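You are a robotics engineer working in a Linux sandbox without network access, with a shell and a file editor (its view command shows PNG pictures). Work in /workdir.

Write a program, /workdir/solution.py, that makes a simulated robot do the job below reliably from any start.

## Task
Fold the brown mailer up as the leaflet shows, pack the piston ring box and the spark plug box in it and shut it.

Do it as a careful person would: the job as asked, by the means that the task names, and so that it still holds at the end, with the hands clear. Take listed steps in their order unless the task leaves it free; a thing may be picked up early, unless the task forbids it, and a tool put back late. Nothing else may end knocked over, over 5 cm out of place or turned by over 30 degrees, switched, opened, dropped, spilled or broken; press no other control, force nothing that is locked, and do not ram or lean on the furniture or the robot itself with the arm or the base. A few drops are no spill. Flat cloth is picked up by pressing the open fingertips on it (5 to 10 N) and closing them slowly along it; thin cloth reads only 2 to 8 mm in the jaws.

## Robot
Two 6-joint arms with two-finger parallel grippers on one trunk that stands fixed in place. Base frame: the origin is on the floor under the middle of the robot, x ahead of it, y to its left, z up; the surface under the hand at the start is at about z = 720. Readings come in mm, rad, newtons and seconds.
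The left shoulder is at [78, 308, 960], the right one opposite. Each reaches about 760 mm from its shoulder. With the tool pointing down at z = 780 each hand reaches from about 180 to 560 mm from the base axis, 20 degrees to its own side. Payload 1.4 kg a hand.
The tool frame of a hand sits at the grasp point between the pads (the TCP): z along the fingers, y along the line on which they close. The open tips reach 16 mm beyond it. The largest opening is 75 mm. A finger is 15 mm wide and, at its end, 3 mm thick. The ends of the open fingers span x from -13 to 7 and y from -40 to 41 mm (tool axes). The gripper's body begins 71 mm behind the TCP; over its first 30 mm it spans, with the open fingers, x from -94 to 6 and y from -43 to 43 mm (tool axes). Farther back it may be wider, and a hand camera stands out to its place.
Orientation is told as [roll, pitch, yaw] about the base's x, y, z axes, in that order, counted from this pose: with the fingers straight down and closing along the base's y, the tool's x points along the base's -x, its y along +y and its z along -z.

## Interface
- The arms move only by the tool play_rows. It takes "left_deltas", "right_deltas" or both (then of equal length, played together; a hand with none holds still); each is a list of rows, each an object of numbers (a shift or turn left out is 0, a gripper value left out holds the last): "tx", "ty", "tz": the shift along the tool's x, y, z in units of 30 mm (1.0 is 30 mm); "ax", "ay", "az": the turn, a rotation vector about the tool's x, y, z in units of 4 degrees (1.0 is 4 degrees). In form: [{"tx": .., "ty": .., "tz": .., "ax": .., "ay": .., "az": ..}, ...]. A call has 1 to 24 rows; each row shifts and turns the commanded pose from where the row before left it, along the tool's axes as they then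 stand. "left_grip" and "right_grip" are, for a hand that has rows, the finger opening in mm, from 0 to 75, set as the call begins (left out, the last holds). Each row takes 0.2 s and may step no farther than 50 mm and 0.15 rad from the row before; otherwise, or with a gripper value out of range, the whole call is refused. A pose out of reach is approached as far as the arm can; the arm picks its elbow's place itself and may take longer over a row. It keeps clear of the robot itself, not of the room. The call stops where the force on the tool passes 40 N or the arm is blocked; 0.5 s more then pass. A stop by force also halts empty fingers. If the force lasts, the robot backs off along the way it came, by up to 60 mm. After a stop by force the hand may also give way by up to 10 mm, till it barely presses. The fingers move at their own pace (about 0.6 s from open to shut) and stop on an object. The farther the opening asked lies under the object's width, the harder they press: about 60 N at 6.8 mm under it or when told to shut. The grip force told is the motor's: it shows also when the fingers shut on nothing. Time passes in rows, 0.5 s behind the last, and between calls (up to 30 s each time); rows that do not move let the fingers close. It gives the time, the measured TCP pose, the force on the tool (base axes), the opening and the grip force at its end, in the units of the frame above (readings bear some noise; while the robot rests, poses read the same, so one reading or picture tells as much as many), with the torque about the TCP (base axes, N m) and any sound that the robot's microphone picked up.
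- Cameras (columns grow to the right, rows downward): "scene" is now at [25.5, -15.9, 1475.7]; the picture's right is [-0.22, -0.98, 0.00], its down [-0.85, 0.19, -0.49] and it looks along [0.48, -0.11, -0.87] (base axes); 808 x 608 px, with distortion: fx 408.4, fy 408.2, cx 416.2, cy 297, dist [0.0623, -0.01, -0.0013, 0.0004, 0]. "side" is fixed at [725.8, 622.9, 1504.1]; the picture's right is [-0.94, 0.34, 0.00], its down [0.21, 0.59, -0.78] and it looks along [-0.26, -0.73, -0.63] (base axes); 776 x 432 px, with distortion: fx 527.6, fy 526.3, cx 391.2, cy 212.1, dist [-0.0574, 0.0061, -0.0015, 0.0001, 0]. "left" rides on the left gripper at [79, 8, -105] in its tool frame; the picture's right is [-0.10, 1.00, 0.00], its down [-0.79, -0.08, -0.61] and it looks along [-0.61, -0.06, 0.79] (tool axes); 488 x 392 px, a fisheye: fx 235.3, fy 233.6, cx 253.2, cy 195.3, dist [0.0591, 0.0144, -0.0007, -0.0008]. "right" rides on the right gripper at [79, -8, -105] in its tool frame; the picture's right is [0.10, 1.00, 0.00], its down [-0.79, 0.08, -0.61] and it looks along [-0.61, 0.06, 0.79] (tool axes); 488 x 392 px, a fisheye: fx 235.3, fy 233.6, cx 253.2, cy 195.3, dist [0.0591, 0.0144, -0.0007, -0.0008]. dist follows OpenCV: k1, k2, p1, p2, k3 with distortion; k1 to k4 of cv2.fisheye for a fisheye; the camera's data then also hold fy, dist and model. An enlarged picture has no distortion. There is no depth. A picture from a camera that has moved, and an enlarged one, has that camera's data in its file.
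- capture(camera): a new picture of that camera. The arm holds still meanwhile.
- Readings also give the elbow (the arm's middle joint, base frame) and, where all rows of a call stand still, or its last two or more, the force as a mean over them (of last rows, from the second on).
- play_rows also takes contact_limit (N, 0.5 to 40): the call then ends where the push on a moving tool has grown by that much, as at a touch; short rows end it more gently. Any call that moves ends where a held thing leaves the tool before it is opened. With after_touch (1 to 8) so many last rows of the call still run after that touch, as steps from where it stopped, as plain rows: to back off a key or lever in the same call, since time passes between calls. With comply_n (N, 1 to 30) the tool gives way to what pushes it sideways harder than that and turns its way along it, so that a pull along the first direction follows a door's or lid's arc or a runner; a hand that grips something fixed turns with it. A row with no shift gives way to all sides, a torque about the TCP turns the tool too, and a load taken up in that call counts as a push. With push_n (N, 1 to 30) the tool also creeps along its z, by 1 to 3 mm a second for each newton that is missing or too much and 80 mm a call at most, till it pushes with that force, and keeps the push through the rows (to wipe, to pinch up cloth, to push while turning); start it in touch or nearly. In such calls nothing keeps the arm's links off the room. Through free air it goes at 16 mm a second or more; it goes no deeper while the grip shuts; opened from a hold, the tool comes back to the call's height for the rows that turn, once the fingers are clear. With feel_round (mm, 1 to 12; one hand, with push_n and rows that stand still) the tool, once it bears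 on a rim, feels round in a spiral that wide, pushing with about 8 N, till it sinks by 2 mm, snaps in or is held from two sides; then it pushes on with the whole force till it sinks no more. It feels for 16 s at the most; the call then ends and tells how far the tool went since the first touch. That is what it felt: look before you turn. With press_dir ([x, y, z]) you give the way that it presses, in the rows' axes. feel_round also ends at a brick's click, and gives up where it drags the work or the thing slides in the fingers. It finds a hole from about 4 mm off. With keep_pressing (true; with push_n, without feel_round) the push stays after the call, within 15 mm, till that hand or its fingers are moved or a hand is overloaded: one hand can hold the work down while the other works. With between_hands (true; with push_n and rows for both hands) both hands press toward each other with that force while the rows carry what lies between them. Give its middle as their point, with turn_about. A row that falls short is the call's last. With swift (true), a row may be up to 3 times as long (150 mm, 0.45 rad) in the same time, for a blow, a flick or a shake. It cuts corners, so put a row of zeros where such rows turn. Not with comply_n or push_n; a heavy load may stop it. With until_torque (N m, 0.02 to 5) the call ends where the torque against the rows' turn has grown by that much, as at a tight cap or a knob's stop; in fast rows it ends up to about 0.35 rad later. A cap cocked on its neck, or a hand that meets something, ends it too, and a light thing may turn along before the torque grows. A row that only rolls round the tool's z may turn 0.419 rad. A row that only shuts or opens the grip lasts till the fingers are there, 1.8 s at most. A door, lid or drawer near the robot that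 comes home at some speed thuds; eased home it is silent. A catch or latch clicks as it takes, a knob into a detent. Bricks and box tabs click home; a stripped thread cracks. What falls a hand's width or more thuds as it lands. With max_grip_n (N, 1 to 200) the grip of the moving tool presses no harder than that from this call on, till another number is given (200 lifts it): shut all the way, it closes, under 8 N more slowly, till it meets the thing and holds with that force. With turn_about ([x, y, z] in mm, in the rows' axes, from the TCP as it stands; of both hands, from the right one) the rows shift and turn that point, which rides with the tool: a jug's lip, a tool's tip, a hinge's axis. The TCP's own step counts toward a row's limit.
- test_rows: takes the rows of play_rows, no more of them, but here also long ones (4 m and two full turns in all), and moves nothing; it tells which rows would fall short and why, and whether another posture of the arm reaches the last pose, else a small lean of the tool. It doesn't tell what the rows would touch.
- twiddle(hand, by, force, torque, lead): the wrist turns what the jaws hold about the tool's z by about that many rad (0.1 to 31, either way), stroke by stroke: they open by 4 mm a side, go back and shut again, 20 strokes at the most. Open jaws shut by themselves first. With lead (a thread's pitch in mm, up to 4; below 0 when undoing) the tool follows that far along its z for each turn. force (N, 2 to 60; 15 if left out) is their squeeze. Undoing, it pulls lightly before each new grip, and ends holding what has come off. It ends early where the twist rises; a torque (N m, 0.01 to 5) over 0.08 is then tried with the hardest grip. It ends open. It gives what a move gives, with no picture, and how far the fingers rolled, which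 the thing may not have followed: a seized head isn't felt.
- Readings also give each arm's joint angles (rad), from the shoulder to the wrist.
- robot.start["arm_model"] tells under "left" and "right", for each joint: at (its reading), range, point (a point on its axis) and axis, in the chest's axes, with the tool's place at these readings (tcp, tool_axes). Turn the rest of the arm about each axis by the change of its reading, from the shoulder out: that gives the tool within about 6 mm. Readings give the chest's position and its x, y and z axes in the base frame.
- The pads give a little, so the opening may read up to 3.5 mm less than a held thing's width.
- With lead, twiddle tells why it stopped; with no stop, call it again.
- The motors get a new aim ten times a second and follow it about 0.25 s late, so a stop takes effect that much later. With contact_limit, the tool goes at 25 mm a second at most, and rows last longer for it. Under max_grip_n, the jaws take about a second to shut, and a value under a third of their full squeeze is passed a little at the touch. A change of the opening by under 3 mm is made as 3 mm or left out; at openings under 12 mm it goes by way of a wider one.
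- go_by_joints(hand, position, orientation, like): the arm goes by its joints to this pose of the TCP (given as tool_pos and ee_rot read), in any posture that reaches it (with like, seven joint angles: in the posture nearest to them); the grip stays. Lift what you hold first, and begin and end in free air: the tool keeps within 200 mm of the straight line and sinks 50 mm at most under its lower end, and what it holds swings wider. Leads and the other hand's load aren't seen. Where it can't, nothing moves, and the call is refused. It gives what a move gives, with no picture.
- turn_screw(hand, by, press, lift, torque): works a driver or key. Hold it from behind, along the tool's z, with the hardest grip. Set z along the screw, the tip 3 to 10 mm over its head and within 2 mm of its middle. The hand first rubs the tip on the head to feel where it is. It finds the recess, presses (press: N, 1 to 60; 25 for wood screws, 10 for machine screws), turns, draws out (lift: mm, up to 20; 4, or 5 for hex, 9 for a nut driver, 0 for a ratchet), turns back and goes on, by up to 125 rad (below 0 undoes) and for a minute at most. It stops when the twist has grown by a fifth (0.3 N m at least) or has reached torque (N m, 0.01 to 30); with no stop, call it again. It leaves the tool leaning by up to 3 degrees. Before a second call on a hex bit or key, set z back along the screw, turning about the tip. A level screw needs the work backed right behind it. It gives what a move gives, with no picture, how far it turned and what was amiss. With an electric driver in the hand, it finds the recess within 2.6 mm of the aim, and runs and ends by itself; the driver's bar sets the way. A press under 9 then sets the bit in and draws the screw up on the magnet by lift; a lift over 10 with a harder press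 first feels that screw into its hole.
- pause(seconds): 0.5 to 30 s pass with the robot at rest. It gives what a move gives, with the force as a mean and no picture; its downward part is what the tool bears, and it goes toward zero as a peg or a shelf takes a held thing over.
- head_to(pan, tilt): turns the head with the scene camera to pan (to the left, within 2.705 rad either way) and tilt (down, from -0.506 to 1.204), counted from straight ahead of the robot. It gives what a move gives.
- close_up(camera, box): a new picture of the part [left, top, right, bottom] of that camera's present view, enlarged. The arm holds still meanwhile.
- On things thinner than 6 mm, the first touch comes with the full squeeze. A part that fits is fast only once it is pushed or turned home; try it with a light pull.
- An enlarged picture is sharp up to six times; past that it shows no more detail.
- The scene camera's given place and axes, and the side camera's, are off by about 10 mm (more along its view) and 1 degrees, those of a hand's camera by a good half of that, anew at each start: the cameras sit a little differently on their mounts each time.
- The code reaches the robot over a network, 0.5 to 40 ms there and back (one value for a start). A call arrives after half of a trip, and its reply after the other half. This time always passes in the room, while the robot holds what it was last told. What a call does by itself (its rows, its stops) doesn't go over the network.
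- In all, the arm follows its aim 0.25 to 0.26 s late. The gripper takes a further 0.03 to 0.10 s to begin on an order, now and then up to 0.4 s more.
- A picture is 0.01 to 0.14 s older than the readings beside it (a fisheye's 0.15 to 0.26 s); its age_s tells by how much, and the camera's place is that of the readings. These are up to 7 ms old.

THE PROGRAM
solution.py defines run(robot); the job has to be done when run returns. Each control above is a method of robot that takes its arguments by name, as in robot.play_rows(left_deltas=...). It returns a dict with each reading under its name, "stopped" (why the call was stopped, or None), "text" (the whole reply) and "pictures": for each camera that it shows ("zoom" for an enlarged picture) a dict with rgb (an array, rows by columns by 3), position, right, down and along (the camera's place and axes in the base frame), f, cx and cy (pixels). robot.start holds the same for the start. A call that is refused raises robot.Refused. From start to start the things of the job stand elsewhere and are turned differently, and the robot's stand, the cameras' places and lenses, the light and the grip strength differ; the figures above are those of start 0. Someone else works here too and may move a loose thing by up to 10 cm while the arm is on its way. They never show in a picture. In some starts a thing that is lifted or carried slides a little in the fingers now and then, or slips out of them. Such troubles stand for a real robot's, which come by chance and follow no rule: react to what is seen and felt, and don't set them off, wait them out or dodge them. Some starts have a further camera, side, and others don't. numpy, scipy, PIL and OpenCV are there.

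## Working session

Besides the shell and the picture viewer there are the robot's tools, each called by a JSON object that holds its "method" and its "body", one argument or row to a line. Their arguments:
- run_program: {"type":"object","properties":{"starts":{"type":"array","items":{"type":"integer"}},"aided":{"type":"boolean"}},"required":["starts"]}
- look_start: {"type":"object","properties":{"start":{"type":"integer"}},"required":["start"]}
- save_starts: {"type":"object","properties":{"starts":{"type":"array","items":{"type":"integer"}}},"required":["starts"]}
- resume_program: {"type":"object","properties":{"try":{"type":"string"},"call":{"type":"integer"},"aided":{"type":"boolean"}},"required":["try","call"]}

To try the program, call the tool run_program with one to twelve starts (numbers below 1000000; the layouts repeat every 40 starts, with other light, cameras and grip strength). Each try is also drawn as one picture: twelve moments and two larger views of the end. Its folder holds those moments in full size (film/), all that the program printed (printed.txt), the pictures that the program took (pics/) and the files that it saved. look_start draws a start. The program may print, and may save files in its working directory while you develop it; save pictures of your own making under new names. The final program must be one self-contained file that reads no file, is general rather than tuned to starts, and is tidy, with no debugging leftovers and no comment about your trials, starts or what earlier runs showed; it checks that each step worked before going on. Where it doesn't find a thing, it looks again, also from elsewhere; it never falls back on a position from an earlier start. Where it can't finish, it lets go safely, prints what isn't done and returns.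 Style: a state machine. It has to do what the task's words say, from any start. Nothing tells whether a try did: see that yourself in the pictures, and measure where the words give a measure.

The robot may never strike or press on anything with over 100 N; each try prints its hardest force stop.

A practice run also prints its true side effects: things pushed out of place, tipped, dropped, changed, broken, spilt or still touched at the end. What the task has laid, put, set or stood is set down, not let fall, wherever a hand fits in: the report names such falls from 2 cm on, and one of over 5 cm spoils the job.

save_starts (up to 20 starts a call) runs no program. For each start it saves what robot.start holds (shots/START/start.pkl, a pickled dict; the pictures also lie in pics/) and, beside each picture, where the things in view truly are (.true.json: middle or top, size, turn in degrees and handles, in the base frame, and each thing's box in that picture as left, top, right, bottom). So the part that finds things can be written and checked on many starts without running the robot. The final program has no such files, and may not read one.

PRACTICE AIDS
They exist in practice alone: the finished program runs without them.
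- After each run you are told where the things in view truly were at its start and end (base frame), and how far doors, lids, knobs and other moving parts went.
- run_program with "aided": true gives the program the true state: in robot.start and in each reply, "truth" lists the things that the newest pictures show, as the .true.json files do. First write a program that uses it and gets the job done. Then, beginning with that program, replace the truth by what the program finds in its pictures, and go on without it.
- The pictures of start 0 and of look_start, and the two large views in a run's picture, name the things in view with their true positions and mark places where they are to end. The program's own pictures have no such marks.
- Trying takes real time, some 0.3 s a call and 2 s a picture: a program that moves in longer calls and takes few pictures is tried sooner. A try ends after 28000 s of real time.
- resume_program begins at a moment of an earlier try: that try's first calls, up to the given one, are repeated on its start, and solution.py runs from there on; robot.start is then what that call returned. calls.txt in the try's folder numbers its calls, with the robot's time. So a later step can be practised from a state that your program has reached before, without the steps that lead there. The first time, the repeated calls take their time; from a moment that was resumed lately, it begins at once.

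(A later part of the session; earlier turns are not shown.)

```bash
cd /workdir; cat src/p2_mailer.py
```

```text
# ------------------------------------------------------------------ the mailer

CARD = 2.8
HALF_WIDTH, HALF_DEPTH, HEIGHT = 85.7, 50.5, 58.8
EAR_HINGE, EAR_LENGTH = 82.4, 46.0
LID_LENGTH, LID_HALF_WIDTH, WING_LENGTH, TUCK_LENGTH = 97.7, 74.4, 49.8, 53.6
OUTER_WALL, WALL_TOP, INNER_WALL = 59.0, 6.9, 56.2
LEFT, RIGHT = -1, 1


@dataclass
class Panel:
    """A piece of the flat blank with the hinge that joins it to its parent."""
    parent: str
    pivot: np.ndarray
    axis: np.ndarray
    outline: np.ndarray


def sided(side, name):
    return ("right " if side == RIGHT else "left ") + name


def make_panels():
    def symmetric(half):
        return np.array(half + [(-x, y) for x, y in half[::-1]])

    ear = np.array([(82.4, 53.8), (124.5, 53.8), (128.4, 57.7), (128.4, 91.3), (104, 106.2), (82.4, 107.4)])
    wing = np.array([(74.4, 112.1), (85, 114.2), (95, 119.3), (105, 128), (115, 140), (124.2, 153.8),
                     (124.2, 183.6), (74.4, 201)])
    outer = np.array([(85.7, -50.5), (90, -52), (144.7, -52), (144.7, 52), (90, 52), (85.7, 50.5)])
    top = np.array([(144.7, -47.8), (151.6, -47.8), (151.6, 47.8), (144.7, 47.8)])
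    inner = np.array([(151.6, -47.8), (207.8, -44.8), (207.8, 44.8), (151.6, 47.8)])
    panels = {
        "floor": Panel(None, 0 * X, X, symmetric([(85.7, -50.5), (85.7, 50.5)])),
        "front wall": Panel("floor", -50.5 * Y, -X, symmetric(
            [(3.3, -99), (8.5, -102.8), (11, -109.4), (82.4, -109.4), (82.4, -50.5)])),
        "back wall": Panel("floor", 50.5 * Y, X, symmetric([(82.4, 50.5), (82.4, 109.3)])),
        "lid": Panel("back wall", 109.3 * Y, X, symmetric([(74.4, 109.3), (74.4, 207)])),
        "tuck flap": Panel("lid", 207 * Y, X, symmetric(
            [(69.9, 207), (69.9, 238.6), (68.1, 247.1), (63.4, 254.1), (56.3, 258.9), (48, 260.6)]))}
    for side in (LEFT, RIGHT):
        for name, parent, hinge, outline in (
                ("front ear", "front wall", 82.4, ear * (1, -1)), ("back ear", "back wall", 82.4, ear),
                ("outer wall", "floor", 85.7, outer), ("wall top", sided(side, "outer wall"), 144.7, top),
                ("inner wall", sided(side, "wall top"), 151.6, inner), ("lid wing", "lid", 74.4, wing)):
            panels[sided(side, name)] = Panel(parent, side * hinge * X, -side * Y, outline * (side, 1))
    return panels


PANELS = make_panels()
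NAMES = list(PANELS)
FLOOR_CORNERS = np.c_[PANELS["floor"].outline, np.zeros(4)]


RASTER_ORIGIN = vec(215, 115)
SLOTS = [np.array([(80.7, -11), (76.3, -11), (76.3, 11), (80.7, 11)]) * (side, 1) for side in (LEFT, RIGHT)]


def blank_raster():
    """The flat blank at half a millimetre a cell: which panel lies there."""
    raster = np.full((770, 860), -1, np.int16)
    for index, outline in [*enumerate(panel.outline for panel in PANELS.values()), *((-1, slot) for slot in SLOTS)]:
        cv2.fillPoly(raster, [((outline + RASTER_ORIGIN) * 16).astype(np.int32)], index, shift=3)
    return raster


BLANK = blank_raster()


def panel_at(points):
    columns, rows = np.moveaxis((points[..., :2] + RASTER_ORIGIN) * 2 + 0.5, -1, 0)
    return BLANK[np.clip(rows, 0, BLANK.shape[0] - 1).astype(int), np.clip(columns, 0, BLANK.shape[1] - 1).astype(int)]


def inside(outline, points):
    a, b = outline, np.roll(outline, -1, 0)
    x, y = points[:, :1], points[:, 1:2]
    crossing = a[:, 0] + (y - a[:, 1]) * (b[:, 0] - a[:, 0]) / (b[:, 1] - a[:, 1] + 1e-12)
    return (((a[:, 1] > y) != (b[:, 1] > y)) & (x < crossing)).sum(1) % 2 == 1


def distance_to(outline, points):
    """Distance in the plane from points to a polygon, 0 inside it."""
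    edges = np.roll(outline, -1, 0) - outline
    offsets = points[:, None, :2] - outline
    shares = np.clip((offsets * edges).sum(2) / (edges ** 2).sum(1), 0, 1)
    return np.linalg.norm(offsets - shares[..., None] * edges, axis=2).min(1) * ~inside(outline, points)


def panel_frames(angles):
    """For each panel the rotation and shift from the flat blank's mid-plane to the mailer's frame."""
    frames = {"floor": (np.eye(3), Z * CARD / 2)}
    for name, panel in PANELS.items():
        if panel.parent:
            fold = about(panel.axis, angles.get(name, 0))
            axes, shift = frames[panel.parent]
            frames[name] = axes @ fold, axes @ (panel.pivot - fold @ panel.pivot) + shift
    return frames


def on_panel(name, angles, x, y, z=0):
    """Where a point of the flat blank gets to, and its panel's axes."""
    axes, shift = panel_frames(angles)[name]
    return axes @ vec(x, y, z) + shift, axes


def against(angles, point, axes, force=0.0, off=0.0, face=1):
    """Shut fingers that push on the card's outer face (-1: inner), their tip at a point of the blank and never lower."""
    place, panel = on_panel(NAMES[panel_at(vec(*point))], angles, *point)
    in_plane = [index for index, (other, _) in enumerate(panel_frames(angles).values()) if other[:, 2] @ panel[:, 2] > 0.95]
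    panel = panel * (1, 1, face)
    normal = panel[:, 2]
    back = unit(-normal + Z * max(0, normal[2]))
    ridges, way = (FINGER_RIDGES - TIP) @ axes.T @ panel + CARD / 2 * Z, back @ panel
    depths = -ridges[:, 2] / way[2]
    on_card = np.isin(panel_at((ridges + depths[:, None] * way)[:, :2] + point), in_plane)
    push = normal - 0.5 * min(0, axes[:, 2] @ normal) * axes[:, 2]
    return Spot(place + (depths[on_card].max(initial=CARD / 2) + off) * back, axes, force * push / (push @ normal))


@dataclass
class Mailer:
    centre: np.ndarray
    yaw: float
    angles: dict = field(default_factory=lambda: dict.fromkeys(NAMES[1:], 0.0))

    @property
    def axes(self):
        return about(Z, self.yaw)

    def to_base(self, points):
        return points @ self.axes.T + self.centre

    def from_base(self, points):
        return (points - self.centre) @ self.axes

    def placed(self, spot):
        axes = self.axes
        return Spot(self.to_base(spot.point), axes @ spot.axes, axes @ spot.force, spot.tip)

    def gaps_to(self, balls):
        """For each panel how far it is from the nearest of the balls."""
        points, gaps = self.from_base(balls[:, :3]), {}
        for name, (axes, shift) in panel_frames(self.angles).items():
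            flat = (points - shift) @ axes
            gaps[name] = (np.hypot(distance_to(PANELS[name].outline, flat), flat[:, 2]) - balls[:, 3]).min() - CARD / 2
        return gaps


@dataclass
class Parcel:
    """One of the two boxes to be packed; its yaw is the bearing of its length."""
    name: str
    size: np.ndarray
    green: bool
    centre: np.ndarray = None
    yaw: float = 0.0
    held: bool = False
    packed: bool = False

    def gap_to(self, balls):
        if self.centre is None:
            return np.inf
        outside = np.maximum(abs((balls[:, :3] - self.centre) @ about(Z, self.yaw)) - self.size / 2, 0)
        return (np.linalg.norm(outside, axis=1) - balls[:, 3]).min()
```

```bash
cd /workdir; cat src/p1_arm.py
```

```text
"""Folds the brown mailer, packs the two small boxes in it and shuts it.

Lengths are in mm and forces in N. The mailer's own frame has its origin under the middle of its
floor, X to its right, Y toward its lid and Z up; hinge angles are in degrees, 0 when flat.
"""
import time
from dataclasses import dataclass, field, replace
from itertools import product

import cv2
import numpy as np
from scipy.spatial.transform import Rotation

# ------------------------------------------------------------------ geometry

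X, Y, Z = np.eye(3)
BENCH = 720.0


def vec(*values):
    return np.array(values, float)


def unit(vector):
    return vector / (np.linalg.norm(vector, axis=-1, keepdims=True) + 1e-12)


def turn(vector):
    """The rotation matrix of a rotation vector."""
    return cv2.Rodrigues(np.asarray(vector, float))[0]


def turn_vector(axes):
    return Rotation.from_matrix(axes).as_rotvec()


def about(axis, degrees):
    return turn(axis * np.radians(degrees))


def heading(degrees):
    return vec(np.cos(np.radians(degrees)), np.sin(np.radians(degrees)), 0)


def bearing(vector):
    return np.degrees(np.arctan2(vector[1], vector[0]))


def wrapped(degrees, period=360):
    return (degrees + period / 2) % period - period / 2


def steps(first, last, step):
    return np.linspace(first, last, int(np.ceil(abs(last - first) / step)) + 1)


def lean(toward, tilt, camera):
    """Tool axes: fingers down, the camera on the bearing `camera`, then the tips tilted to `toward`."""
    return about(heading(toward - 90), tilt) @ about(Z, camera) @ np.diag([1.0, -1, -1])


# ------------------------------------------------------------------ arms

SIDES = {"left": 1, "right": -1}
LOW = vec(-2.583, -1.536, 0.26, -1.536, 0.035, -2.059)
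HIGH = vec(3.019, 2.059, 3.054, 1.536, 3.107, 2.059)
UPPER_ARM, FOREARM, FOREARM_KINK = 264.0, np.hypot(245, 60), np.arctan2(60, 245)
FLANGE_TO_TCP = vec(166.3, 0, -44)
FLANGE_TO_TOOL = np.array([[0, 0, 1.0], [0, 1, 0], [-1, 0, 0]])
POINTING_DOWN = np.diag([-1.0, 1, -1])
GAINS = vec(80, 80, 80, 10, 10, 10)                          # N m / rad
FLEX = np.radians([0.11, 0.06, 0.11, 0.4, 0.5, 0.5])         # rad / N m, behind the encoders
SAG = np.radians([0, 0.11, 0.33, 0.55, 0.5, 0.5])            # the same under the arm's own weight
BACKLASH = np.radians([0.2, 0.22, 0.23, 0.22, 0.12, 0.6])
PLAY = BACKLASH + np.radians([0.2, 0.6, 0.35, 0.35, 0.3, 0.25])   # backlash and friction together
TIP = vec(0, 0, 15.5)


def arm_base(name):
    return vec(60, 300 * SIDES[name], 960)


def links(name, q):
    """The TCP, the tool's axes, and a point and the axis of each joint."""
    mirror = -SIDES[name]
    base = arm_base(name)
    swivel = turn(Z * mirror * q[0])
    shoulder = base + swivel @ vec(20, 0, 0)
    elbow = shoulder + swivel @ turn(Y * q[1]) @ vec(0, 0, UPPER_ARM)
    fore = swivel @ turn(Y * (q[1] + q[2] - np.pi / 2))
    knuckle = elbow + fore @ vec(245, 0, 60)
    pitched = fore @ turn(Y * q[3])
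    wrist = knuckle + pitched @ vec(74, 0, 0)
    yawed = pitched @ turn(Z * -mirror * (q[4] - np.pi / 2))
    flange = yawed @ turn(X * mirror * q[5])
    across = swivel[:, 1]
    return (wrist + flange @ FLANGE_TO_TCP, flange @ FLANGE_TO_TOOL,
            np.array([base, shoulder, elbow, knuckle, wrist, wrist]),
            np.array([Z * mirror, across, across, across, -mirror * pitched[:, 2], mirror * yawed[:, 0]]))


def solve(name, tcp, axes):
    """The joint angles for a tool pose, and how far inside the arm's limits they are (rad)."""
    mirror = -SIDES[name]
    flange = axes @ FLANGE_TO_TOOL.T
    wrist = tcp - flange @ FLANGE_TO_TCP - arm_base(name)
    azimuth = np.arctan2(wrist[1], wrist[0])
    swivel = turn(Z * azimuth)
    along = swivel.T @ flange[:, 0]
    sideways, pitch = np.arcsin(np.clip(along[1], -1, 1)), np.arctan2(-along[2], along[0])
    pitched = swivel @ turn(Y * pitch)
    knuckle = swivel.T @ (wrist - 74 * pitched[:, 0]) - vec(20, 0, 0)
    span = np.hypot(knuckle[0], knuckle[2])
    bend = np.arccos(np.clip((span ** 2 - UPPER_ARM ** 2 - FOREARM ** 2) / (2 * UPPER_ARM * FOREARM), -1, 1))
    shoulder = (np.arctan2(knuckle[0], knuckle[2])
                - np.arctan2(FOREARM * np.sin(bend), UPPER_ARM + FOREARM * np.cos(bend)))
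    elbow = bend + FOREARM_KINK
    roll = (pitched @ turn(Z * sideways)).T @ flange
    q = vec(mirror * azimuth, shoulder, elbow, pitch - (shoulder + elbow - np.pi / 2),
            np.pi / 2 - mirror * sideways, mirror * np.arctan2(roll[2, 1], roll[1, 1]))
    return q, min((q - LOW).min(), (HIGH - q).min(), (UPPER_ARM + FOREARM - 4 - span) / 150)


def tool_pose(reply, name):
    axes = Rotation.from_euler("xyz", reply[name + "_ee_rot"]).as_matrix() @ POINTING_DOWN
    return np.array(reply[name + "_tool_pos"], float), axes


@dataclass
class Spot:
    """Where the point `tip` of a tool is to be, how the tool is turned, and the force it exerts there."""
    point: np.ndarray
    axes: np.ndarray
    force: np.ndarray = field(default_factory=lambda: np.zeros(3))
    tip: np.ndarray = field(default_factory=lambda: TIP)

    @property
    def tcp(self):
        return self.point - self.axes @ self.tip

    def shifted(self, by):
        return replace(self, point=self.point + by, force=np.zeros(3))


class OutOfReach(Exception):
    pass


class Arm:
    """Turns true poses of the fingers into commands for soft joints with friction and wrong zeros."""

    def __init__(self, name, reply):
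        self.name = name
        self.offset = np.zeros(6)
        self.read(reply)
        self.start_over()

    def read(self, reply):
        self.reading = tool_pose(reply, self.name)
        self.motors = solve(self.name, *self.reading)[0]
        self.gap = reply[self.name + "_finger_gap"]

    def start_over(self):
        """Goes on from where the arm stands, as after a stop."""
        self.sent = self.reading
        self.lead, self.slack, self.load = np.zeros((3, 6))
        self.wanted = self.joints()
        self.goal = self.spot()

    def bending(self, q, load):
        """What the true joint angles have beyond the motors' readings."""
        tcp, axes, points, directions = links(self.name, q)
        middles = np.vstack([(points[1:4] + points[2:5]) / 2, points[4], tcp + axes @ vec(-38, 0, -110)])
        weights = 9.81e-3 * vec(1.3, 1.0, 0.45, 0.4, 0.75)
        levers = np.cross(directions[:, None], middles[None] - points[:, None])[..., 2]
        gravity = -(np.triu(levers, -1) * weights).sum(1)
        return self.offset + SAG * gravity - FLEX * load - self.slack

    def joints(self):
        return self.motors + self.bending(self.motors, self.load)

    def spot(self, tip=TIP):
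        tcp, axes = links(self.name, self.joints())[:2]
        return Spot(tcp + axes @ tip, axes, tip=tip)

    def joints_for(self, spot):
        return solve(self.name, spot.tcp, spot.axes)[0]

    def margin(self, spot):
        """How far inside their limits the motors are at a spot."""
        q, margin = solve(self.name, spot.tcp, spot.axes)
        q = q - self.offset
        return min(margin, (q - LOW).min(), (HIGH - q).min())

    def command(self):
        q = self.wanted - self.bending(self.wanted, self.load) + self.lead - self.slack + self.load / GAINS
        return links(self.name, np.clip(q, LOW + 0.02, HIGH - 0.02))[:2]

    def step_to(self, spot):
        q, margin = solve(self.name, spot.tcp, spot.axes)
        if margin < -0.1 or spot.point[2] < BENCH - 3:
            raise OutOfReach(f"the {self.name} hand cannot reach {spot.point.round()}")
        points, directions = links(self.name, q)[2:]
        self.lead = np.clip(self.lead + 8 * (q - self.wanted), -PLAY, PLAY)
        self.slack = self.lead * BACKLASH / PLAY
        self.load = np.cross(directions, (spot.point - points) / 1000) @ spot.force
        self.wanted, self.goal = q, spot
        return self.command()

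    def follow(self, spots, pace):
        """Commands for straight lines through the spots, `pace` mm a row."""
        commands = []
        for spot in spots:
            old = self.goal
            start = old.tcp + old.axes @ spot.tip
            twist = turn_vector(old.axes.T @ spot.axes)
            rows = int(np.ceil(max(1, np.linalg.norm(spot.point - start) / pace, np.linalg.norm(twist) / 0.12,
                                   np.linalg.norm(spot.force - old.force) / (1 + pace / 5))))
            for share in np.arange(1, rows + 1) / rows:
                commands.append(self.step_to(Spot(
                    start + (spot.point - start) * share, old.axes @ turn(twist * share),
                    old.force + (spot.force - old.force) * share, spot.tip)))
        return commands

    def swing(self, path):
        """Commands for a path of joint angles through free air."""
        poses = [links(self.name, q)[:2] for q in path]
        return [self.step_to(Spot(tcp + axes @ TIP, axes)) for tcp, axes in poses]

    def miss(self):
        return self.goal.point - self.spot(self.goal.tip).point

    def nudge(self):
        """A command that makes up for what the joints still lack of the last spot."""
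        lack = self.wanted - self.joints()
        way = np.sign(lack)
        lead = way * np.maximum(0.8 * PLAY, way * (self.lead + lack - self.slack) + BACKLASH)
        self.lead = np.where(abs(lack) > np.radians(0.12), np.clip(lead, -4 * PLAY, 4 * PLAY), self.lead)
        return [self.command()]

    def rows(self, commands):
        """The rows of play_rows for the commands; one that is too long is cut up."""
        rows = []
        for tcp, axes in commands:
            (start, old), twist = self.sent, turn_vector(self.sent[1].T @ axes)
            pieces = int(max(np.linalg.norm(tcp - start) / 48, np.linalg.norm(twist) / 0.145)) + 1
            for piece in range(pieces):
                shift = (old @ turn(twist * piece / pieces)).T @ (tcp - start) / pieces
                values = [*shift / 30, *np.degrees(twist / pieces) / 4]
                rows.append(dict(zip(("tx", "ty", "tz", "ax", "ay", "az"), map(float, values))))
            self.sent = tcp, axes
        return rows


def arm_balls(name, q, gap):
    """Balls (x, y, z, radius) that fill the hand and the forearm, the fingers' first."""
    tcp, axes, points, directions = links(name, q)
    hand = [(x, side * (gap / 2 + max(0, (10 - z) * 0.16)), z, radius) for side in (1, -1) for x, z, radius in
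            ((0, 10, 5), (-3, -2, 8), (-14, -14, 9), (-2, -18, 8), (-8, -36, 14), (-32, -36, 14),
             (-8, -58, 16), (-40, -58, 16), (-76, -60, 16))]
    hand += [(x, y, -82, 19) for x in (-10, -44, -78) for y in (-28, 0, 28)]
    hand += [(-44, 0, z, 31) for z in (-110, -135, -160, -185)]
    hand += [(x, SIDES[name] * x / 10, -120, 8) for x in (5, 25, 45, 62)] + [(80, 8 * SIDES[name], -118, 18)]
    hand = np.array(hand, float)
    hand[:, :3] = hand[:, :3] @ axes.T + tcp
    forearm = [(*(points[3] + (points[2] - points[3]) * share + 15 * Z), 42) for share in np.linspace(0.15, 1, 7)]
    motor = directions[4] * SIDES[name]
    wrist = [(*(points[4] + 72 * motor), 31), (*(points[4] + 68 * motor + 0.28 * (points[3] - points[4])), 31),
             (*(points[4] + 10 * motor), 32), (*(0.8 * points[3] + 0.2 * points[4] + 7 * motor), 46)]
    return np.vstack([hand, wrist, forearm])


def finger_ridges():
    """Points along the four edges of the shut fingers."""
    heights = np.arange(15.5, -54, -1.5)
    back = np.interp(-heights, [-15.5, 30, 53], [-6, -45, -92])
    half = np.interp(-heights, [-15.5, 12, 53], [2.3, 7, 24])
    return np.vstack([np.c_[x, side * half, heights] for x in (back, np.full_like(back, 6)) for side in (1, -1)])


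FINGER_RIDGES = finger_ridges()


def standing(point, axes):
    """A hand whose fingertips stand on a level surface at a point."""
    return Spot(point, axes, tip=TIP - np.clip(8 * axes[2], -1, 1) * (6, 2.3, 0))


def gap_to_trunk(balls):
    outside = np.maximum(abs(balls[:, :3] - vec(20, 0, 840)) - vec(108, 400, 22), 0)
    return (np.linalg.norm(outside, axis=1) - balls[:, 3]).min() - 40


def gap_between(balls, others):
    distances = np.linalg.norm(balls[:, None, :3] - others[None, :, :3], axis=2)
    return (distances - balls[:, None, 3] - others[None, :, 3]).min()
```

```bash
cd /workdir; cat dev/wrap.py dev/build.py dev/dry.py dev/ed.py dev/chk.py dev/opt.py dev/exp.py dev/see.py dev/addstate.py
```

```text
import sys,os,pickle,glob,time,types,json
sys.path.insert(0,'/workdir/dev')
import lab as OLD
np.set_printoptions(precision=1,suppress=True,linewidth=200)
LONG={v:k for k,v in OLD.SHORT.items()}
class Tap:
    "counts calls, keeps truth, saves pictures with their context"
    def __init__(s,robot,n=0): s.r=robot; s.start=robot.start; s.n=n; s.fresh={}; s.job=None; s.last=robot.start
    def __getattr__(s,name):
        def f(**kw):
            s.n+=1; r=getattr(s.r,name)(**kw)
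            for l in r['text'].split('\n'):
                if any(w in l for w in('sound','heard','out of reach','click','thud')): print(f'   [{s.n}] TEXT',l[:200])
            if r.get('stopped'): print(f'   [{s.n}] STOP',r['stopped'])
            if 'left_tool_pos' in r: s.last=r
            if name=='play_rows' and s.job:
              for a in [a for a in s.job.arms.values() if a.name+'_deltas' in kw]:
                a.read(r); A=s.job.mailer.axes if s.job.mailer else np.eye(3); o=s.job.mailer.centre if s.job.mailer else 0
                with open('log.txt','a') as fh: print(f"[{s.n}] {a.name[0]} n{len(kw[a.name+'_deltas'])} goal",(a.goal.point-o)@A,'ff',a.goal.force@A,'miss',a.miss()@A,'rot',np.degrees(turn_vector(a.goal.axes@a.spot().axes.T))@A,'F',np.array(r[a.name+'_ft_force'])@A,'g',a.gap,'| lead',np.degrees(a.lead),'lack',np.degrees(a.wanted-a.joints()),file=fh)
            if r.get('pictures') and name in('capture','close_up'):
                s.fresh={t['name']:t for t in r.get('truth',[])}
                for k,c in r['pictures'].items():
                    j=s.job; c=dict(c); c['rgb']=cv2.imencode('.png',c['rgb'])[1]
                    with open('data.pkl','ab') as fh: pickle.dump(dict(n=s.n,name=name,kw=kw,pic=c,truth=s.fresh,state=j.state,job=freeze(j)),fh)
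            return r
        return f
class P(pickle.Pickler):
    def persistent_id(s,o):
        if isinstance(o,Tap): return 'tap'
        if isinstance(o,type) and globals().get(o.__name__) is o and o.__module__==Tap.__module__: return 'C'+o.__name__
def freeze(o):
    import io,copyreg
    def enc(x,memo):
        if id(x) in memo: return memo[id(x)]
        if isinstance(x,Tap): return None
        if type(x).__module__==Tap.__module__:
            d=memo[id(x)]={'__class':type(x).__name__}; d.update({k:enc(v,memo) for k,v in vars(x).items()}); return d
        if type(x) is dict: return {k:(np.zeros(v.shape[:2]+(0,),np.uint8) if k=='rgb' else enc(v,memo)) for k,v in x.items()}
        if type(x) in(list,tuple): return type(x)(enc(v,memo) for v in x)
        return x
    return pickle.dumps(enc(o,{}))
def thaw(b):
    def dec(x,memo):
        if id(x) in memo: return memo[id(x)]
        if type(x) is dict and '__class' in x:
            o=memo[id(x)]=object.__new__(globals()[x['__class']]); o.__dict__.update({k:dec(v,memo) for k,v in x.items() if k!='__class'}); return o
        if type(x) is dict: return {k:dec(v,memo) for k,v in x.items()}
        if type(x) in(list,tuple): return type(x)(dec(v,memo) for v in x)
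        return x
    return dec(pickle.loads(b),{})
def angles_text(A): return ' '.join(f"{OLD.SHORT[k]}={v:.0f}" for k,v in A.items() if abs(v)>1.5)
def overlay(view,state,k=1.0):
    im=cv2.resize((255*(view.given.picture['rgb'][...,::-1]/255.)**.7).astype(np.uint8),None,fx=k,fy=k,interpolation=cv2.INTER_CUBIC)
    e=view.edges(state); a=view.agreement(e)
    for u,f,g,dk in zip(e.pixels,e.free,a,e.dark): cv2.circle(im,tuple(((u+.5)*k*8-4).astype(int)),10 if dk else 6,((0,255,0) if f else (255,255,0)) if g>.5 else ((0,0,255) if f else (255,0,255)),-1,cv2.LINE_AA,3)
    return im
def truth_text(s,compare=False):
    T=s.robot.fresh; m=T.get('brown mailer'); A={k:T['brown mailer '+k]['now'] for k in NAMES[1:] if 'brown mailer '+k in T}; B=s.mailer.angles
    t=f"box {m['centre'][0]:.0f},{m['centre'][1]:.0f},{m['centre'][2]-721:.0f} {m['yaw']:.0f} t{m['tilt']} | " if m else ''
    if not T: return f"est {s.mailer.centre[0]:.0f},{s.mailer.centre[1]:.0f} {s.mailer.yaw:.0f} | "+angles_text(B)
    return t+' '.join(f"{OLD.SHORT[k]}={v:.0f}"+(f"[{B[k]:.0f}]" if compare and abs(B[k]-v)>(1.5 if k in('back wall','front wall') else 5) else '') for k,v in A.items() if abs(v)>2.5 or compare and abs(B[k]-v)>5)
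def explain(s,view,needed=GOOD_SHARE,orig=Watcher.explain,fit=Belief.fit):
    got=[]; Belief.fit=lambda b,v:got.append(fit(b,v)) or got[0]; a=view.arm
    def tip(st): tcp,ax=links(a.name,view.joints+arm_error(st,a.name))[:2]; return mailer_of(st).from_base(tcp+ax@TIP)
    old=s.belief.state.copy()
    if a: old[SLACK[a.name]]=np.degrees(a.offset)-old[ZEROS[a.name]]
    ok=orig(s,view,needed); Belief.fit=fit; st,_,share=got[0]
    cv2.imwrite(f"v{s.robot.n:03d}_{s.state}_{a.name if a else 'scene'}.jpg",overlay(view,st,1.5 if a else 1))
    if a:
        t=f"[{s.robot.n}] sight {a.name[0]} {share:.2f} corr {tip(st)-tip(old)}"
        if not ok or abs(tip(st)-tip(old)).max()>7: print(t)
        else: print(t,file=open('log.txt','a'))
    else: print(f"[{s.robot.n}] LOOK {share:.2f}",truth_text(s,True) if s.mailer else '')
    return ok
Watcher.explain=explain
def peek(s,tag='',side=False):
    if OPTS['mode']!='aid': return
    if side and not hasattr(s,'sidecam'): s.sidecam={k:v for k,v in s.call('capture',camera='side')['pictures']['side'].items() if k!='rgb'}
    if side:
        u=OLD.project(s.sidecam,s.mailer.to_base(vec(0,0,50)))[0]; h=60; im=s.call('close_up',camera='side',box=[int(u[0]-h*1.33),int(u[1]-h),int(u[0]+h*1.33),int(u[1]+h)])['pictures']['zoom']['rgb']
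    else: im=s.head_view(s.mailer.to_base(vec(0,10,40)),150).given.picture['rgb']
    cv2.imwrite(f"v{s.robot.n:03d}_{tag}_peek.jpg",im[...,::-1]); print(f'[{s.robot.n}] peek {tag}',truth_text(s))
Job.peek=peek
def tell(s,arm,tag=''):
    m=s.mailer; print(f'   [{s.robot.n}] {tag} {arm.name[0]} goal',m.from_base(arm.goal.point),'miss',arm.miss()@m.axes,'F',np.array(s.robot.last[arm.name+'_ft_force'])@m.axes,'gap',arm.gap)
Job.tell=tell
exec(open('/workdir/dev/exp.py').read())
def patch(job):
    job.clicks=getattr(job,'clicks',0)
    for a in job.arms.values():
        if not hasattr(a,'slack'): a.slack=BACKLASH*np.clip(a.lead/PLAY,-1,1)
def run(robot):
    if OPTS['src']:
        src=glob.glob(f"/workdir/runs/{OPTS['src']}*")[0]; job=thaw(pickle.load(open(src+'/state.pkl','rb'))[OPTS['call']]); tap=job.robot=Tap(robot,OPTS['call']); patch(job)
        if OPTS['state']: job.state=OPTS['state']
        if 'target' in OPTS: x,y,a=eval(OPTS['target']); job.target=Mailer(vec(x,y,720),a)
    else:
        tap=Tap(robot); job=Job(tap)
    tap.job=job; hist={}; step=type(job).step
    def logged(s):
        hist[tap.n]=freeze(s); pickle.dump(hist,open('state.pkl','wb'))
        if s.state==OPTS.get('stop'): print(f'== [{tap.n}] stop before',s.state); raise SystemExit
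        s.patience=3 if s.state in('park','drag') else int(OPTS.get('patience',0))
        print(f'== [{tap.n}]',s.state); return step(s)
    type(job).step=logged
    try: job.run()
    except SystemExit: pass
"""build.py [final | aid [TRY CALL [STATE]]] [-s STOPSTATE] : concatenates src into solution.py"""
import sys,glob,json
a=sys.argv[1:]; opts={}
while len(a)>1 and a[-2].startswith('--'): opts[a[-2][2:]]=a[-1]; a=a[:-2]
code=''.join(open(f).read() for f in sorted(glob.glob('/workdir/src/p*.py')))
open('/workdir/dev/sol.py','w').write(code)
if a and a[0]!='final':
    opts.update(mode=a[0],src=a[1] if len(a)>1 else None,call=int(a[2]) if len(a)>2 else None,state=a[3] if len(a)>3 else None)
    code+=f"\nOPTS={opts!r}\n"+open('/workdir/dev/wrap.py').read()
if a: open('/workdir/solution.py','w').write(code)
"""dry.py : runs the resumed dev build against a perfect robot that sees nothing new; prints reach and clearance per call"""
import sys; sys.path.insert(0,'/workdir/dev')
src=open('/workdir/solution.py').read(); exec(src.replace('def run(','def run_('))
job=thaw(pickle.load(open(glob.glob(f"/workdir/runs/{OPTS['src']}*")[0]+'/state.pkl','rb'))[OPTS['call']])
patch(job)
if OPTS['state']: job.state=OPTS['state']
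V='-v' in sys.argv
class Fake:
    n=OPTS['call']; last={h+'_ft_force':[0,0,0] for h in('left','right')}; gaps={a.name:a.gap for a in job.arms.values()}; pose={a.name:a.sent for a in job.arms.values()}
    def reply(s):
        r={'stopped':None,'text':''}
        for a in job.arms.values():
            q=a.wanted-a.bending(a.wanted,a.load); p,R=links(a.name,q)[:2]
            r.update({a.name+'_tool_pos':p,a.name+'_ee_rot':Rotation.from_matrix(R@POINTING_DOWN).as_euler('xyz'),a.name+'_finger_gap':s.gaps[a.name],a.name+'_ft_force':[0,0,0],a.name+'_grip_force':0})
        return r
    def play_rows(s,**kw):
        s.n+=1; job.clicks+=1
        for a in job.arms.values():
            if a.name+'_grip' in kw: s.gaps[a.name]=kw[a.name+'_grip']
            if a.name+'_deltas' not in kw: continue
            p,R=s.pose[a.name]; mg=tr=og=999; o=job.other(a); ob=arm_balls(o.name,solve(o.name,*s.pose[o.name])[0],s.gaps[o.name])
            for d in kw[a.name+'_deltas']:
                g=lambda k:d.get(k,0); p=p+R@vec(g('tx'),g('ty'),g('tz'))*30; R=R@turn(np.radians(vec(g('ax'),g('ay'),g('az'))*4))
                q,m=solve(a.name,p,R); b=arm_balls(a.name,q,s.gaps[a.name]); mg=min(mg,m); tr=min(tr,gap_to_trunk(b)); og=min(og,gap_between(b,ob))
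            s.pose[a.name]=p,R; b=arm_balls(a.name,a.wanted,s.gaps[a.name]); z=(b[18:,2]-b[18:,3]).min()-720
            if V or mg<.1 or tr<10 or og<15 or z<8: print(f"  [{s.n}] {a.name[0]} n{len(kw[a.name+'_deltas'])} reach {mg:.2f} trunk {tr:.0f} other {og:.0f} z {z:.0f}",job.mailer.from_base(a.goal.point))
        return s.reply()
    def __getattr__(s,k): return lambda **kw: s.reply()
job.robot=Fake()
for k in('look','peek','sight','look_at_parcels','look_at_parcel','tell','search_mailer','snap','slot'): setattr(type(job),k,lambda *a,**k:None)
if hasattr(Job,'crease'):
    c0,r0=Job.push,Job.raise_wall
    def c1(s,side,hinge,stroke,aim,goal,e): c0(s,side,hinge,stroke,aim,goal,e); s.expect({hinge:goal})
    def r1(s,w): r0(s,w); s.expect({w:40})
    Job.push,Job.raise_wall=c1,r1
    sl=Job.slide
    def s1(s,p): sl(s,p); s.belief.state[PLACE]=*s.target.centre[:2],s.target.yaw; s.adopt()
    Job.slide=s1
t=time.time()
while job.state not in('done',OPTS.get('stop')): print('==',job.state); job.state=job.step()
print('dry ok',job.robot.n-OPTS['call'],'calls',round(time.time()-t,1),'s')
def sub(f,a,b,n=1):
    s=open(f).read(); assert s.count(a)>=1,(f,a); open(f,'w').write(s.replace(a,b) if n==0 else s.replace(a,b,n))
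def between(f,a,b,new):
    s=open(f).read(); i=s.index(a); j=s.index(b,i); open(f,'w').write(s[:i]+new+s[j:])
P1,P2,P3,P4,P5=['/workdir/src/'+n for n in('p1_arm.py','p2_mailer.py','p3_sight.py','p4_motion.py','p5_job.py')]
from ld import *
POSES=[Mailer(vec(385,29,720),-110),Mailer(vec(388,-60,720),-110),Mailer(vec(400,0,720),-90),Mailer(vec(450,0,720),-90),Mailer(vec(400,-50,720),-125)]
def ang(**k): return {**dict.fromkeys(NAMES[1:],0.),**{LONG[a]:v for a,v in k.items()}}
POSES=[Mailer(vec(400,20,720),-90),Mailer(vec(400,-80,720),-90),Mailer(vec(400,45,720),-90),Mailer(vec(440,0,720),-90)]
def balls_in(side,spot,gap,m):
    "true and commanded balls, margin"
    name='left' if side<0 else 'right'; s=m.placed(spot); q,mg=solve(name,s.tcp,s.axes); P,A=links(name,q)[2:]
    load=np.cross(A,(s.point-P)/1000)@s.force; qc=q+load*(FLEX+1/GAINS); mg=min(mg,(qc-LOW).min(),(HIGH-qc).min())
    lim=np.r_[qc-LOW,HIGH-qc]; return arm_balls(name,q,gap),arm_balls(name,qc,gap),mg,(lim.argmin()%6+1 if lim.min()<=mg+1e-9 else 'r')
def chk(tag,side,spot,gap,angles=None,other=None,poses=None):
    out=[]; poses=poses or POSES
    for m in poses:
        b,c,mg,j=balls_in(side,spot,gap,m); t=f"{mg:5.2f}({j}) t{gap_to_trunk(c):4.0f}"
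        if other: ob,oc,*_=balls_in(-side,*other,m); t+=f" o{gap_between(b,ob):4.0f}{gap_between(c,oc):4.0f}"
        out.append(t)
    m=replace(poses[0],angles=angles or ang()); b=balls_in(side,spot,gap,m)[0]
    g=m.gaps_to(np.delete(b,[0,9],0)); near=' '.join(f"{OLD.SHORT.get(k,k)}:{v:.0f}" for k,v in sorted(g.items(),key=lambda kv:kv[1])[:3])
    print(f"{tag:14s}",' | '.join(out),'||',near,'z',f"{(b[18:,2]-b[18:,3]).min()-720:.0f}")
def best_pin(side,work,states,gap=75,xs=range(-60,61,15),ys=range(-30,31,15),bonus=lambda x,y:0,top=4,tilts=(20,35,48),cap=30,cams=range(150,391,15)):
    WB=[[np.vstack(x) for x in zip(*[balls_in(-side,s,g,m)[:2] for s,g in work])] for m in POSES]; res=[]
    for cam,tilt,d in product(cams,tilts,(0,-45,45,-90,90)):
        if d and gap>10: continue
        ax=lean(cam+180+d,tilt,cam)
        for x,y in product(xs,ys):
            sp=Spot(vec(x,y,3),ax,-20*Z)
            b=balls_in(side,sp,gap,POSES[0])[0]; pg=min([99]+[v for a in states for k,v in replace(POSES[0],angles=a).gaps_to(b).items() if panel_frames(a)[k][0][2,2]<.99])
            if pg<3: continue
            og=99; mg=9
            for m,w in zip(POSES,WB):
                b,c,g,_=balls_in(side,sp,gap,m); og=min(og,gap_between(b,w[0]),gap_between(c,w[1]),gap_to_trunk(c)); mg=min(mg,g)
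            res.append((min(pg*2.5,og,mg*100,cap)+bonus(x,y)-tilt/100,(x,y),'cam',cam,'tilt',tilt,'d',d,'panel',round(pg),'arm',round(og),'reach',round(mg,2)))
    for r in sorted(res,reverse=True)[:top]: print('   ',round(r[0],1),*r[1:])
def part(i): return 'tip' if i<18 and i%9<4 else 'fing' if i<18 else 'body' if i<27 else 'motor' if i<31 else 'stalk' if i<35 else 'cam' if i==35 else ('j5','j5','wrist','knuckle')[i-36] if i<40 else 'fore'
def why(tag,side,spot,gap,work,angles,m=None):
    m=m or POSES[0]; b,c,mg,j=balls_in(side,spot,gap,m); out=[]
    for s,g in work:
        for mine,o,t in zip((b,c),balls_in(-side,s,g,m),'tc'):
            G=np.linalg.norm(mine[:,None,:3]-o[None,:,:3],axis=2)-mine[:,None,3]-o[None,:,3]; i,k=np.unravel_index(G.argmin(),G.shape); out.append((round(G.min()),t,part(i),part(k),len(out)//2))
    M=replace(m,angles=angles); P=sorted((round(v),OLD.SHORT[k],part(i)) for i in range(len(b)) for k,v in M.gaps_to(b[i:i+1]).items() if panel_frames(angles)[k][0][2,2]<.99)
    print(tag,f'{mg:.2f}',min(out),P[:3],'z',round((b[18:,2]-b[18:,3]).min()-720))
def search_pin(side,work,states,gap,x0,lo,hi,bonus=lambda x:0,force=16,n=500):
    WB=[[np.vstack(x) for x in zip(*[balls_in(-side,s,g,m)[:2] for s,g in work])] for m in POSES]; rng=np.random.default_rng(0)
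    up=[[k for k,f in panel_frames(a).items() if f[0][2,2]<.99] for a in states]
    def f(x):
        sp=Spot(vec(x[0],x[1],3),lean(x[2],x[3],x[4]),-force*Z); b=balls_in(side,sp,gap,POSES[0])[0]; pg=99; og=99; mg=9
        for a,u in zip(states,up):
            g=replace(POSES[0],angles=a).gaps_to(b); pg=min([pg]+[g[k]+5*(k in('lid','tuck flap') or 'wing' in k) for k in u])
        for m,w in zip(POSES,WB):
            b,c,g,_=balls_in(side,sp,gap,m); og=min(og,gap_between(b,w[0]),gap_between(c,w[1]),gap_to_trunk(c)); mg=min(mg,g)
        return min(pg*3,og,mg*100,40)+bonus(x),round(pg),round(og),round(mg,2)
    x=vec(*x0); best=f(x)
    for i in range(n):
        y=np.clip(x+rng.normal(size=5)*[6,4,15,5,15]*rng.choice([.3,1,2]),lo,hi); r=f(y)
        if r[0]>best[0]: x,best=y,r
    print('  x,y,toward,tilt,cam',x.round(),best)
from chk import *
EDGES=[170,320,130,200]
def backgap(b,e):
    d=(b[:,0]-b[:,1]-e)/2**.5; h=b[:,2]-720
    return min((np.hypot(np.maximum(k-d,0),np.maximum(h-t,0))-b[:,3]).min() for k,t in BACK_OF_BENCH)
TIPS=[0,1,2,3,9,10,11,12]
def score(items,poses=(0,1,2,3),detail=False):
    "items: (angles, [(side,spot,gap,touch-names)...]); gives weighted least clearance"
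    T=[]
    for k,(A,hands) in enumerate(items):
        for i in poses:
            B=[balls_in(s,sp,g,POSES[i]) for s,sp,g,_ in hands]
            for (s,sp,g,touch),(b,c,mg,j) in zip(hands,B):
                w=f'#{k} {"L" if s<0 else "R"} p{i}'
                T+=[(mg*120,f'{w} reach{j} {mg:.2f}'),(gap_to_trunk(c),w+' trunk'),(1.5*backgap(b,EDGES[i]),w+' back')]
                if i==poses[0]:
                    T.append((2.5*((b[18:,2]-b[18:,3]).min()-720-3),w+' bench'))
                    M=replace(POSES[i],angles=A); g1=M.gaps_to(b); g2=M.gaps_to(np.delete(b,TIPS,0)); fr=panel_frames(A)
                    for n in g1:
                        if n in touch:
                            if touch[n]: T.append((3*(g2[n]+touch[n]),f'{w} {OLD.SHORT.get(n,n)}* {g2[n]:.0f}'))
                        elif fr[n][0][2,2]<.99: T.append((3*g1[n],f'{w} {OLD.SHORT[n]} {g1[n]:.0f}'))
            if len(B)==2: T.append((min(gap_between(B[0][0],B[1][0]),gap_between(B[0][1],B[1][1])),f'#{k} p{i} arms'))
    if detail:
        seen={}
        for v,t in sorted(T):
            key=tuple(t.split()[1::2]) if 'arms' not in t else 'arms'
            seen.setdefault(key,f'{v:.0f}:{t}')
        return list(seen.values())[:6]
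    v=np.array([t[0] for t in T]); v=np.minimum(v,45); return v.min()-3*np.log(np.exp(-(v-v.min())/3).sum())/2
def search(f,x0,step,lo=None,hi=None,n=250,poses=(0,1,2,3),pull=0.):
    rng=np.random.default_rng(1); x=x0=vec(*x0); step=vec(*step)
    g=lambda x:score(f(x),poses)-pull*abs((x-x0)/np.maximum(step,1e-6)).sum()
    best=g(x)
    for i in range(n):
        y=x+rng.normal(size=len(x))*step*rng.choice([.3,1,2])*(rng.random(len(x))<.5)
        if lo is not None: y=np.clip(y,lo,hi)
        r=g(y)
        if r>best: x,best=y,r
    print(x.round().astype(int).tolist(),score(f(x.round()),poses,True)); return x
def att(keys,x,a,side=LEFT):
    t,k,c=[np.interp(a,keys,x[i::3][:len(keys)]) for i in range(3)]
    return lean(t,k,c) if side==LEFT else lean(180-t,k,180-c)
def pinspot(x,force=16): return replace(standing(vec(x[0],x[1],CARD),lean(*x[2:5])),force=-force*Z)
def snap(self,arm,tag,point,half=45):
    time.sleep(.4); v=self.hand_view(arm); c=v.camera(self.belief.state); u=c.project(self.mailer.to_base(vec(*point)))
    u=np.clip(u,(half*1.25,half),(488-half*1.25,392-half))
    r=self.call('close_up',camera=arm.name,box=[int(u[0]-half*1.25),int(u[1]-half),int(u[0]+half*1.25),int(u[1]+half)])
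    cv2.imwrite(f"v{self.robot.n:03d}_{tag}_peek.jpg",r['pictures']['zoom']['rgb'][...,::-1]); print(f'[{self.robot.n}] snap',tag,truth_text(self))
Job.snap=snap
def slot(self,tag,side=1):
    im=self.head_view(self.mailer.to_base(vec(side*70,0,25)),55).given.picture['rgb']
    cv2.imwrite(f"v{self.robot.n:03d}_{tag}_peek.jpg",im[...,::-1]); print(f'[{self.robot.n}] peek {tag}',truth_text(self))
Job.slot=slot
def exp(self):
    side=LEFT; hinge='back wall'; self.pin_flap(RIGHT); arm=self.arms[side]
    def spot(angle,effort=0.,off=0.): return BACK_WALL.spot(side,hinge,{**self.mailer.angles,hinge:angle},effort,off)
    now=self.mailer.angles[hinge]; first=spot(now,off=10)
    self.travel(arm,self.mailer.placed(first.shifted(-35*first.axes[:,2])),grip=0); self.sight(arm)
    self.work(arm,[first]); self.settle(arm,2.5)
    self.work(arm,[spot(a,min(1,(a-now)/40)) for a in steps(now,137,5)],pace=14)
    for a in (137,140,143,146):
        self.work(arm,[spot(a,1)],pace=6); self.tell(arm); self.peek(f'a{a}')
        for t in (3,9): self.call('pause',seconds=t); self.peek(f'+{t}')
        self.tell(arm)
    last=spot(88,off=10)
    self.work(arm,[spot(146,.4)]+[spot(a) for a in steps(140,88,5)]+[last,last.shifted(-35*last.axes[:,2])],pace=16)
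    self.peek('free')
    return 'done'
Job.exp=exp
import sys,glob,os; sys.path.insert(0,'/workdir/dev')
from mont import *
run=sorted(glob.glob('/workdir/runs/*'))[-1] if sys.argv[1]=='last' else glob.glob(f'/workdir/runs/{sys.argv[1]}*')[0]
pat=sys.argv[2] if len(sys.argv)>2 else ''
F=[f for f in sorted(glob.glob(run+'/v*.jpg')) if any(p in os.path.basename(f) for p in pat.split(','))]
if len(sys.argv)>4: F=eval('F['+sys.argv[4]+']')
cols=int(sys.argv[3]) if len(sys.argv)>3 else 3
imgs=[cv2.imread(f) for f in F]
imgs=[cv2.resize(i,(640,int(640*i.shape[0]/i.shape[1])),interpolation=cv2.INTER_AREA) for i in imgs]
imgs=[(255*(i/255.)**0.7).astype(np.uint8) for i in imgs]
M=montage(imgs,cols,1,[os.path.basename(f)[1:-4] for f in F])
k=min(1,1600/M.shape[1],1300/M.shape[0])
cv2.imwrite('/workdir/view/a.png',cv2.resize(M,None,fx=k,fy=k,interpolation=cv2.INTER_AREA)); print(run,len(F))
import sys; sys.path.insert(0,'/workdir/dev')
from ld import *
run,n=sys.argv[1],int(sys.argv[2]); D=rundir(run); H=pickle.load(open(D+'/state.pkl','rb'))
for d in data(run):
    if d['n']==n: H[n]=freeze(d['job']); pickle.dump(H,open(D+'/state.pkl','wb')); print('ok',d['state'])
```

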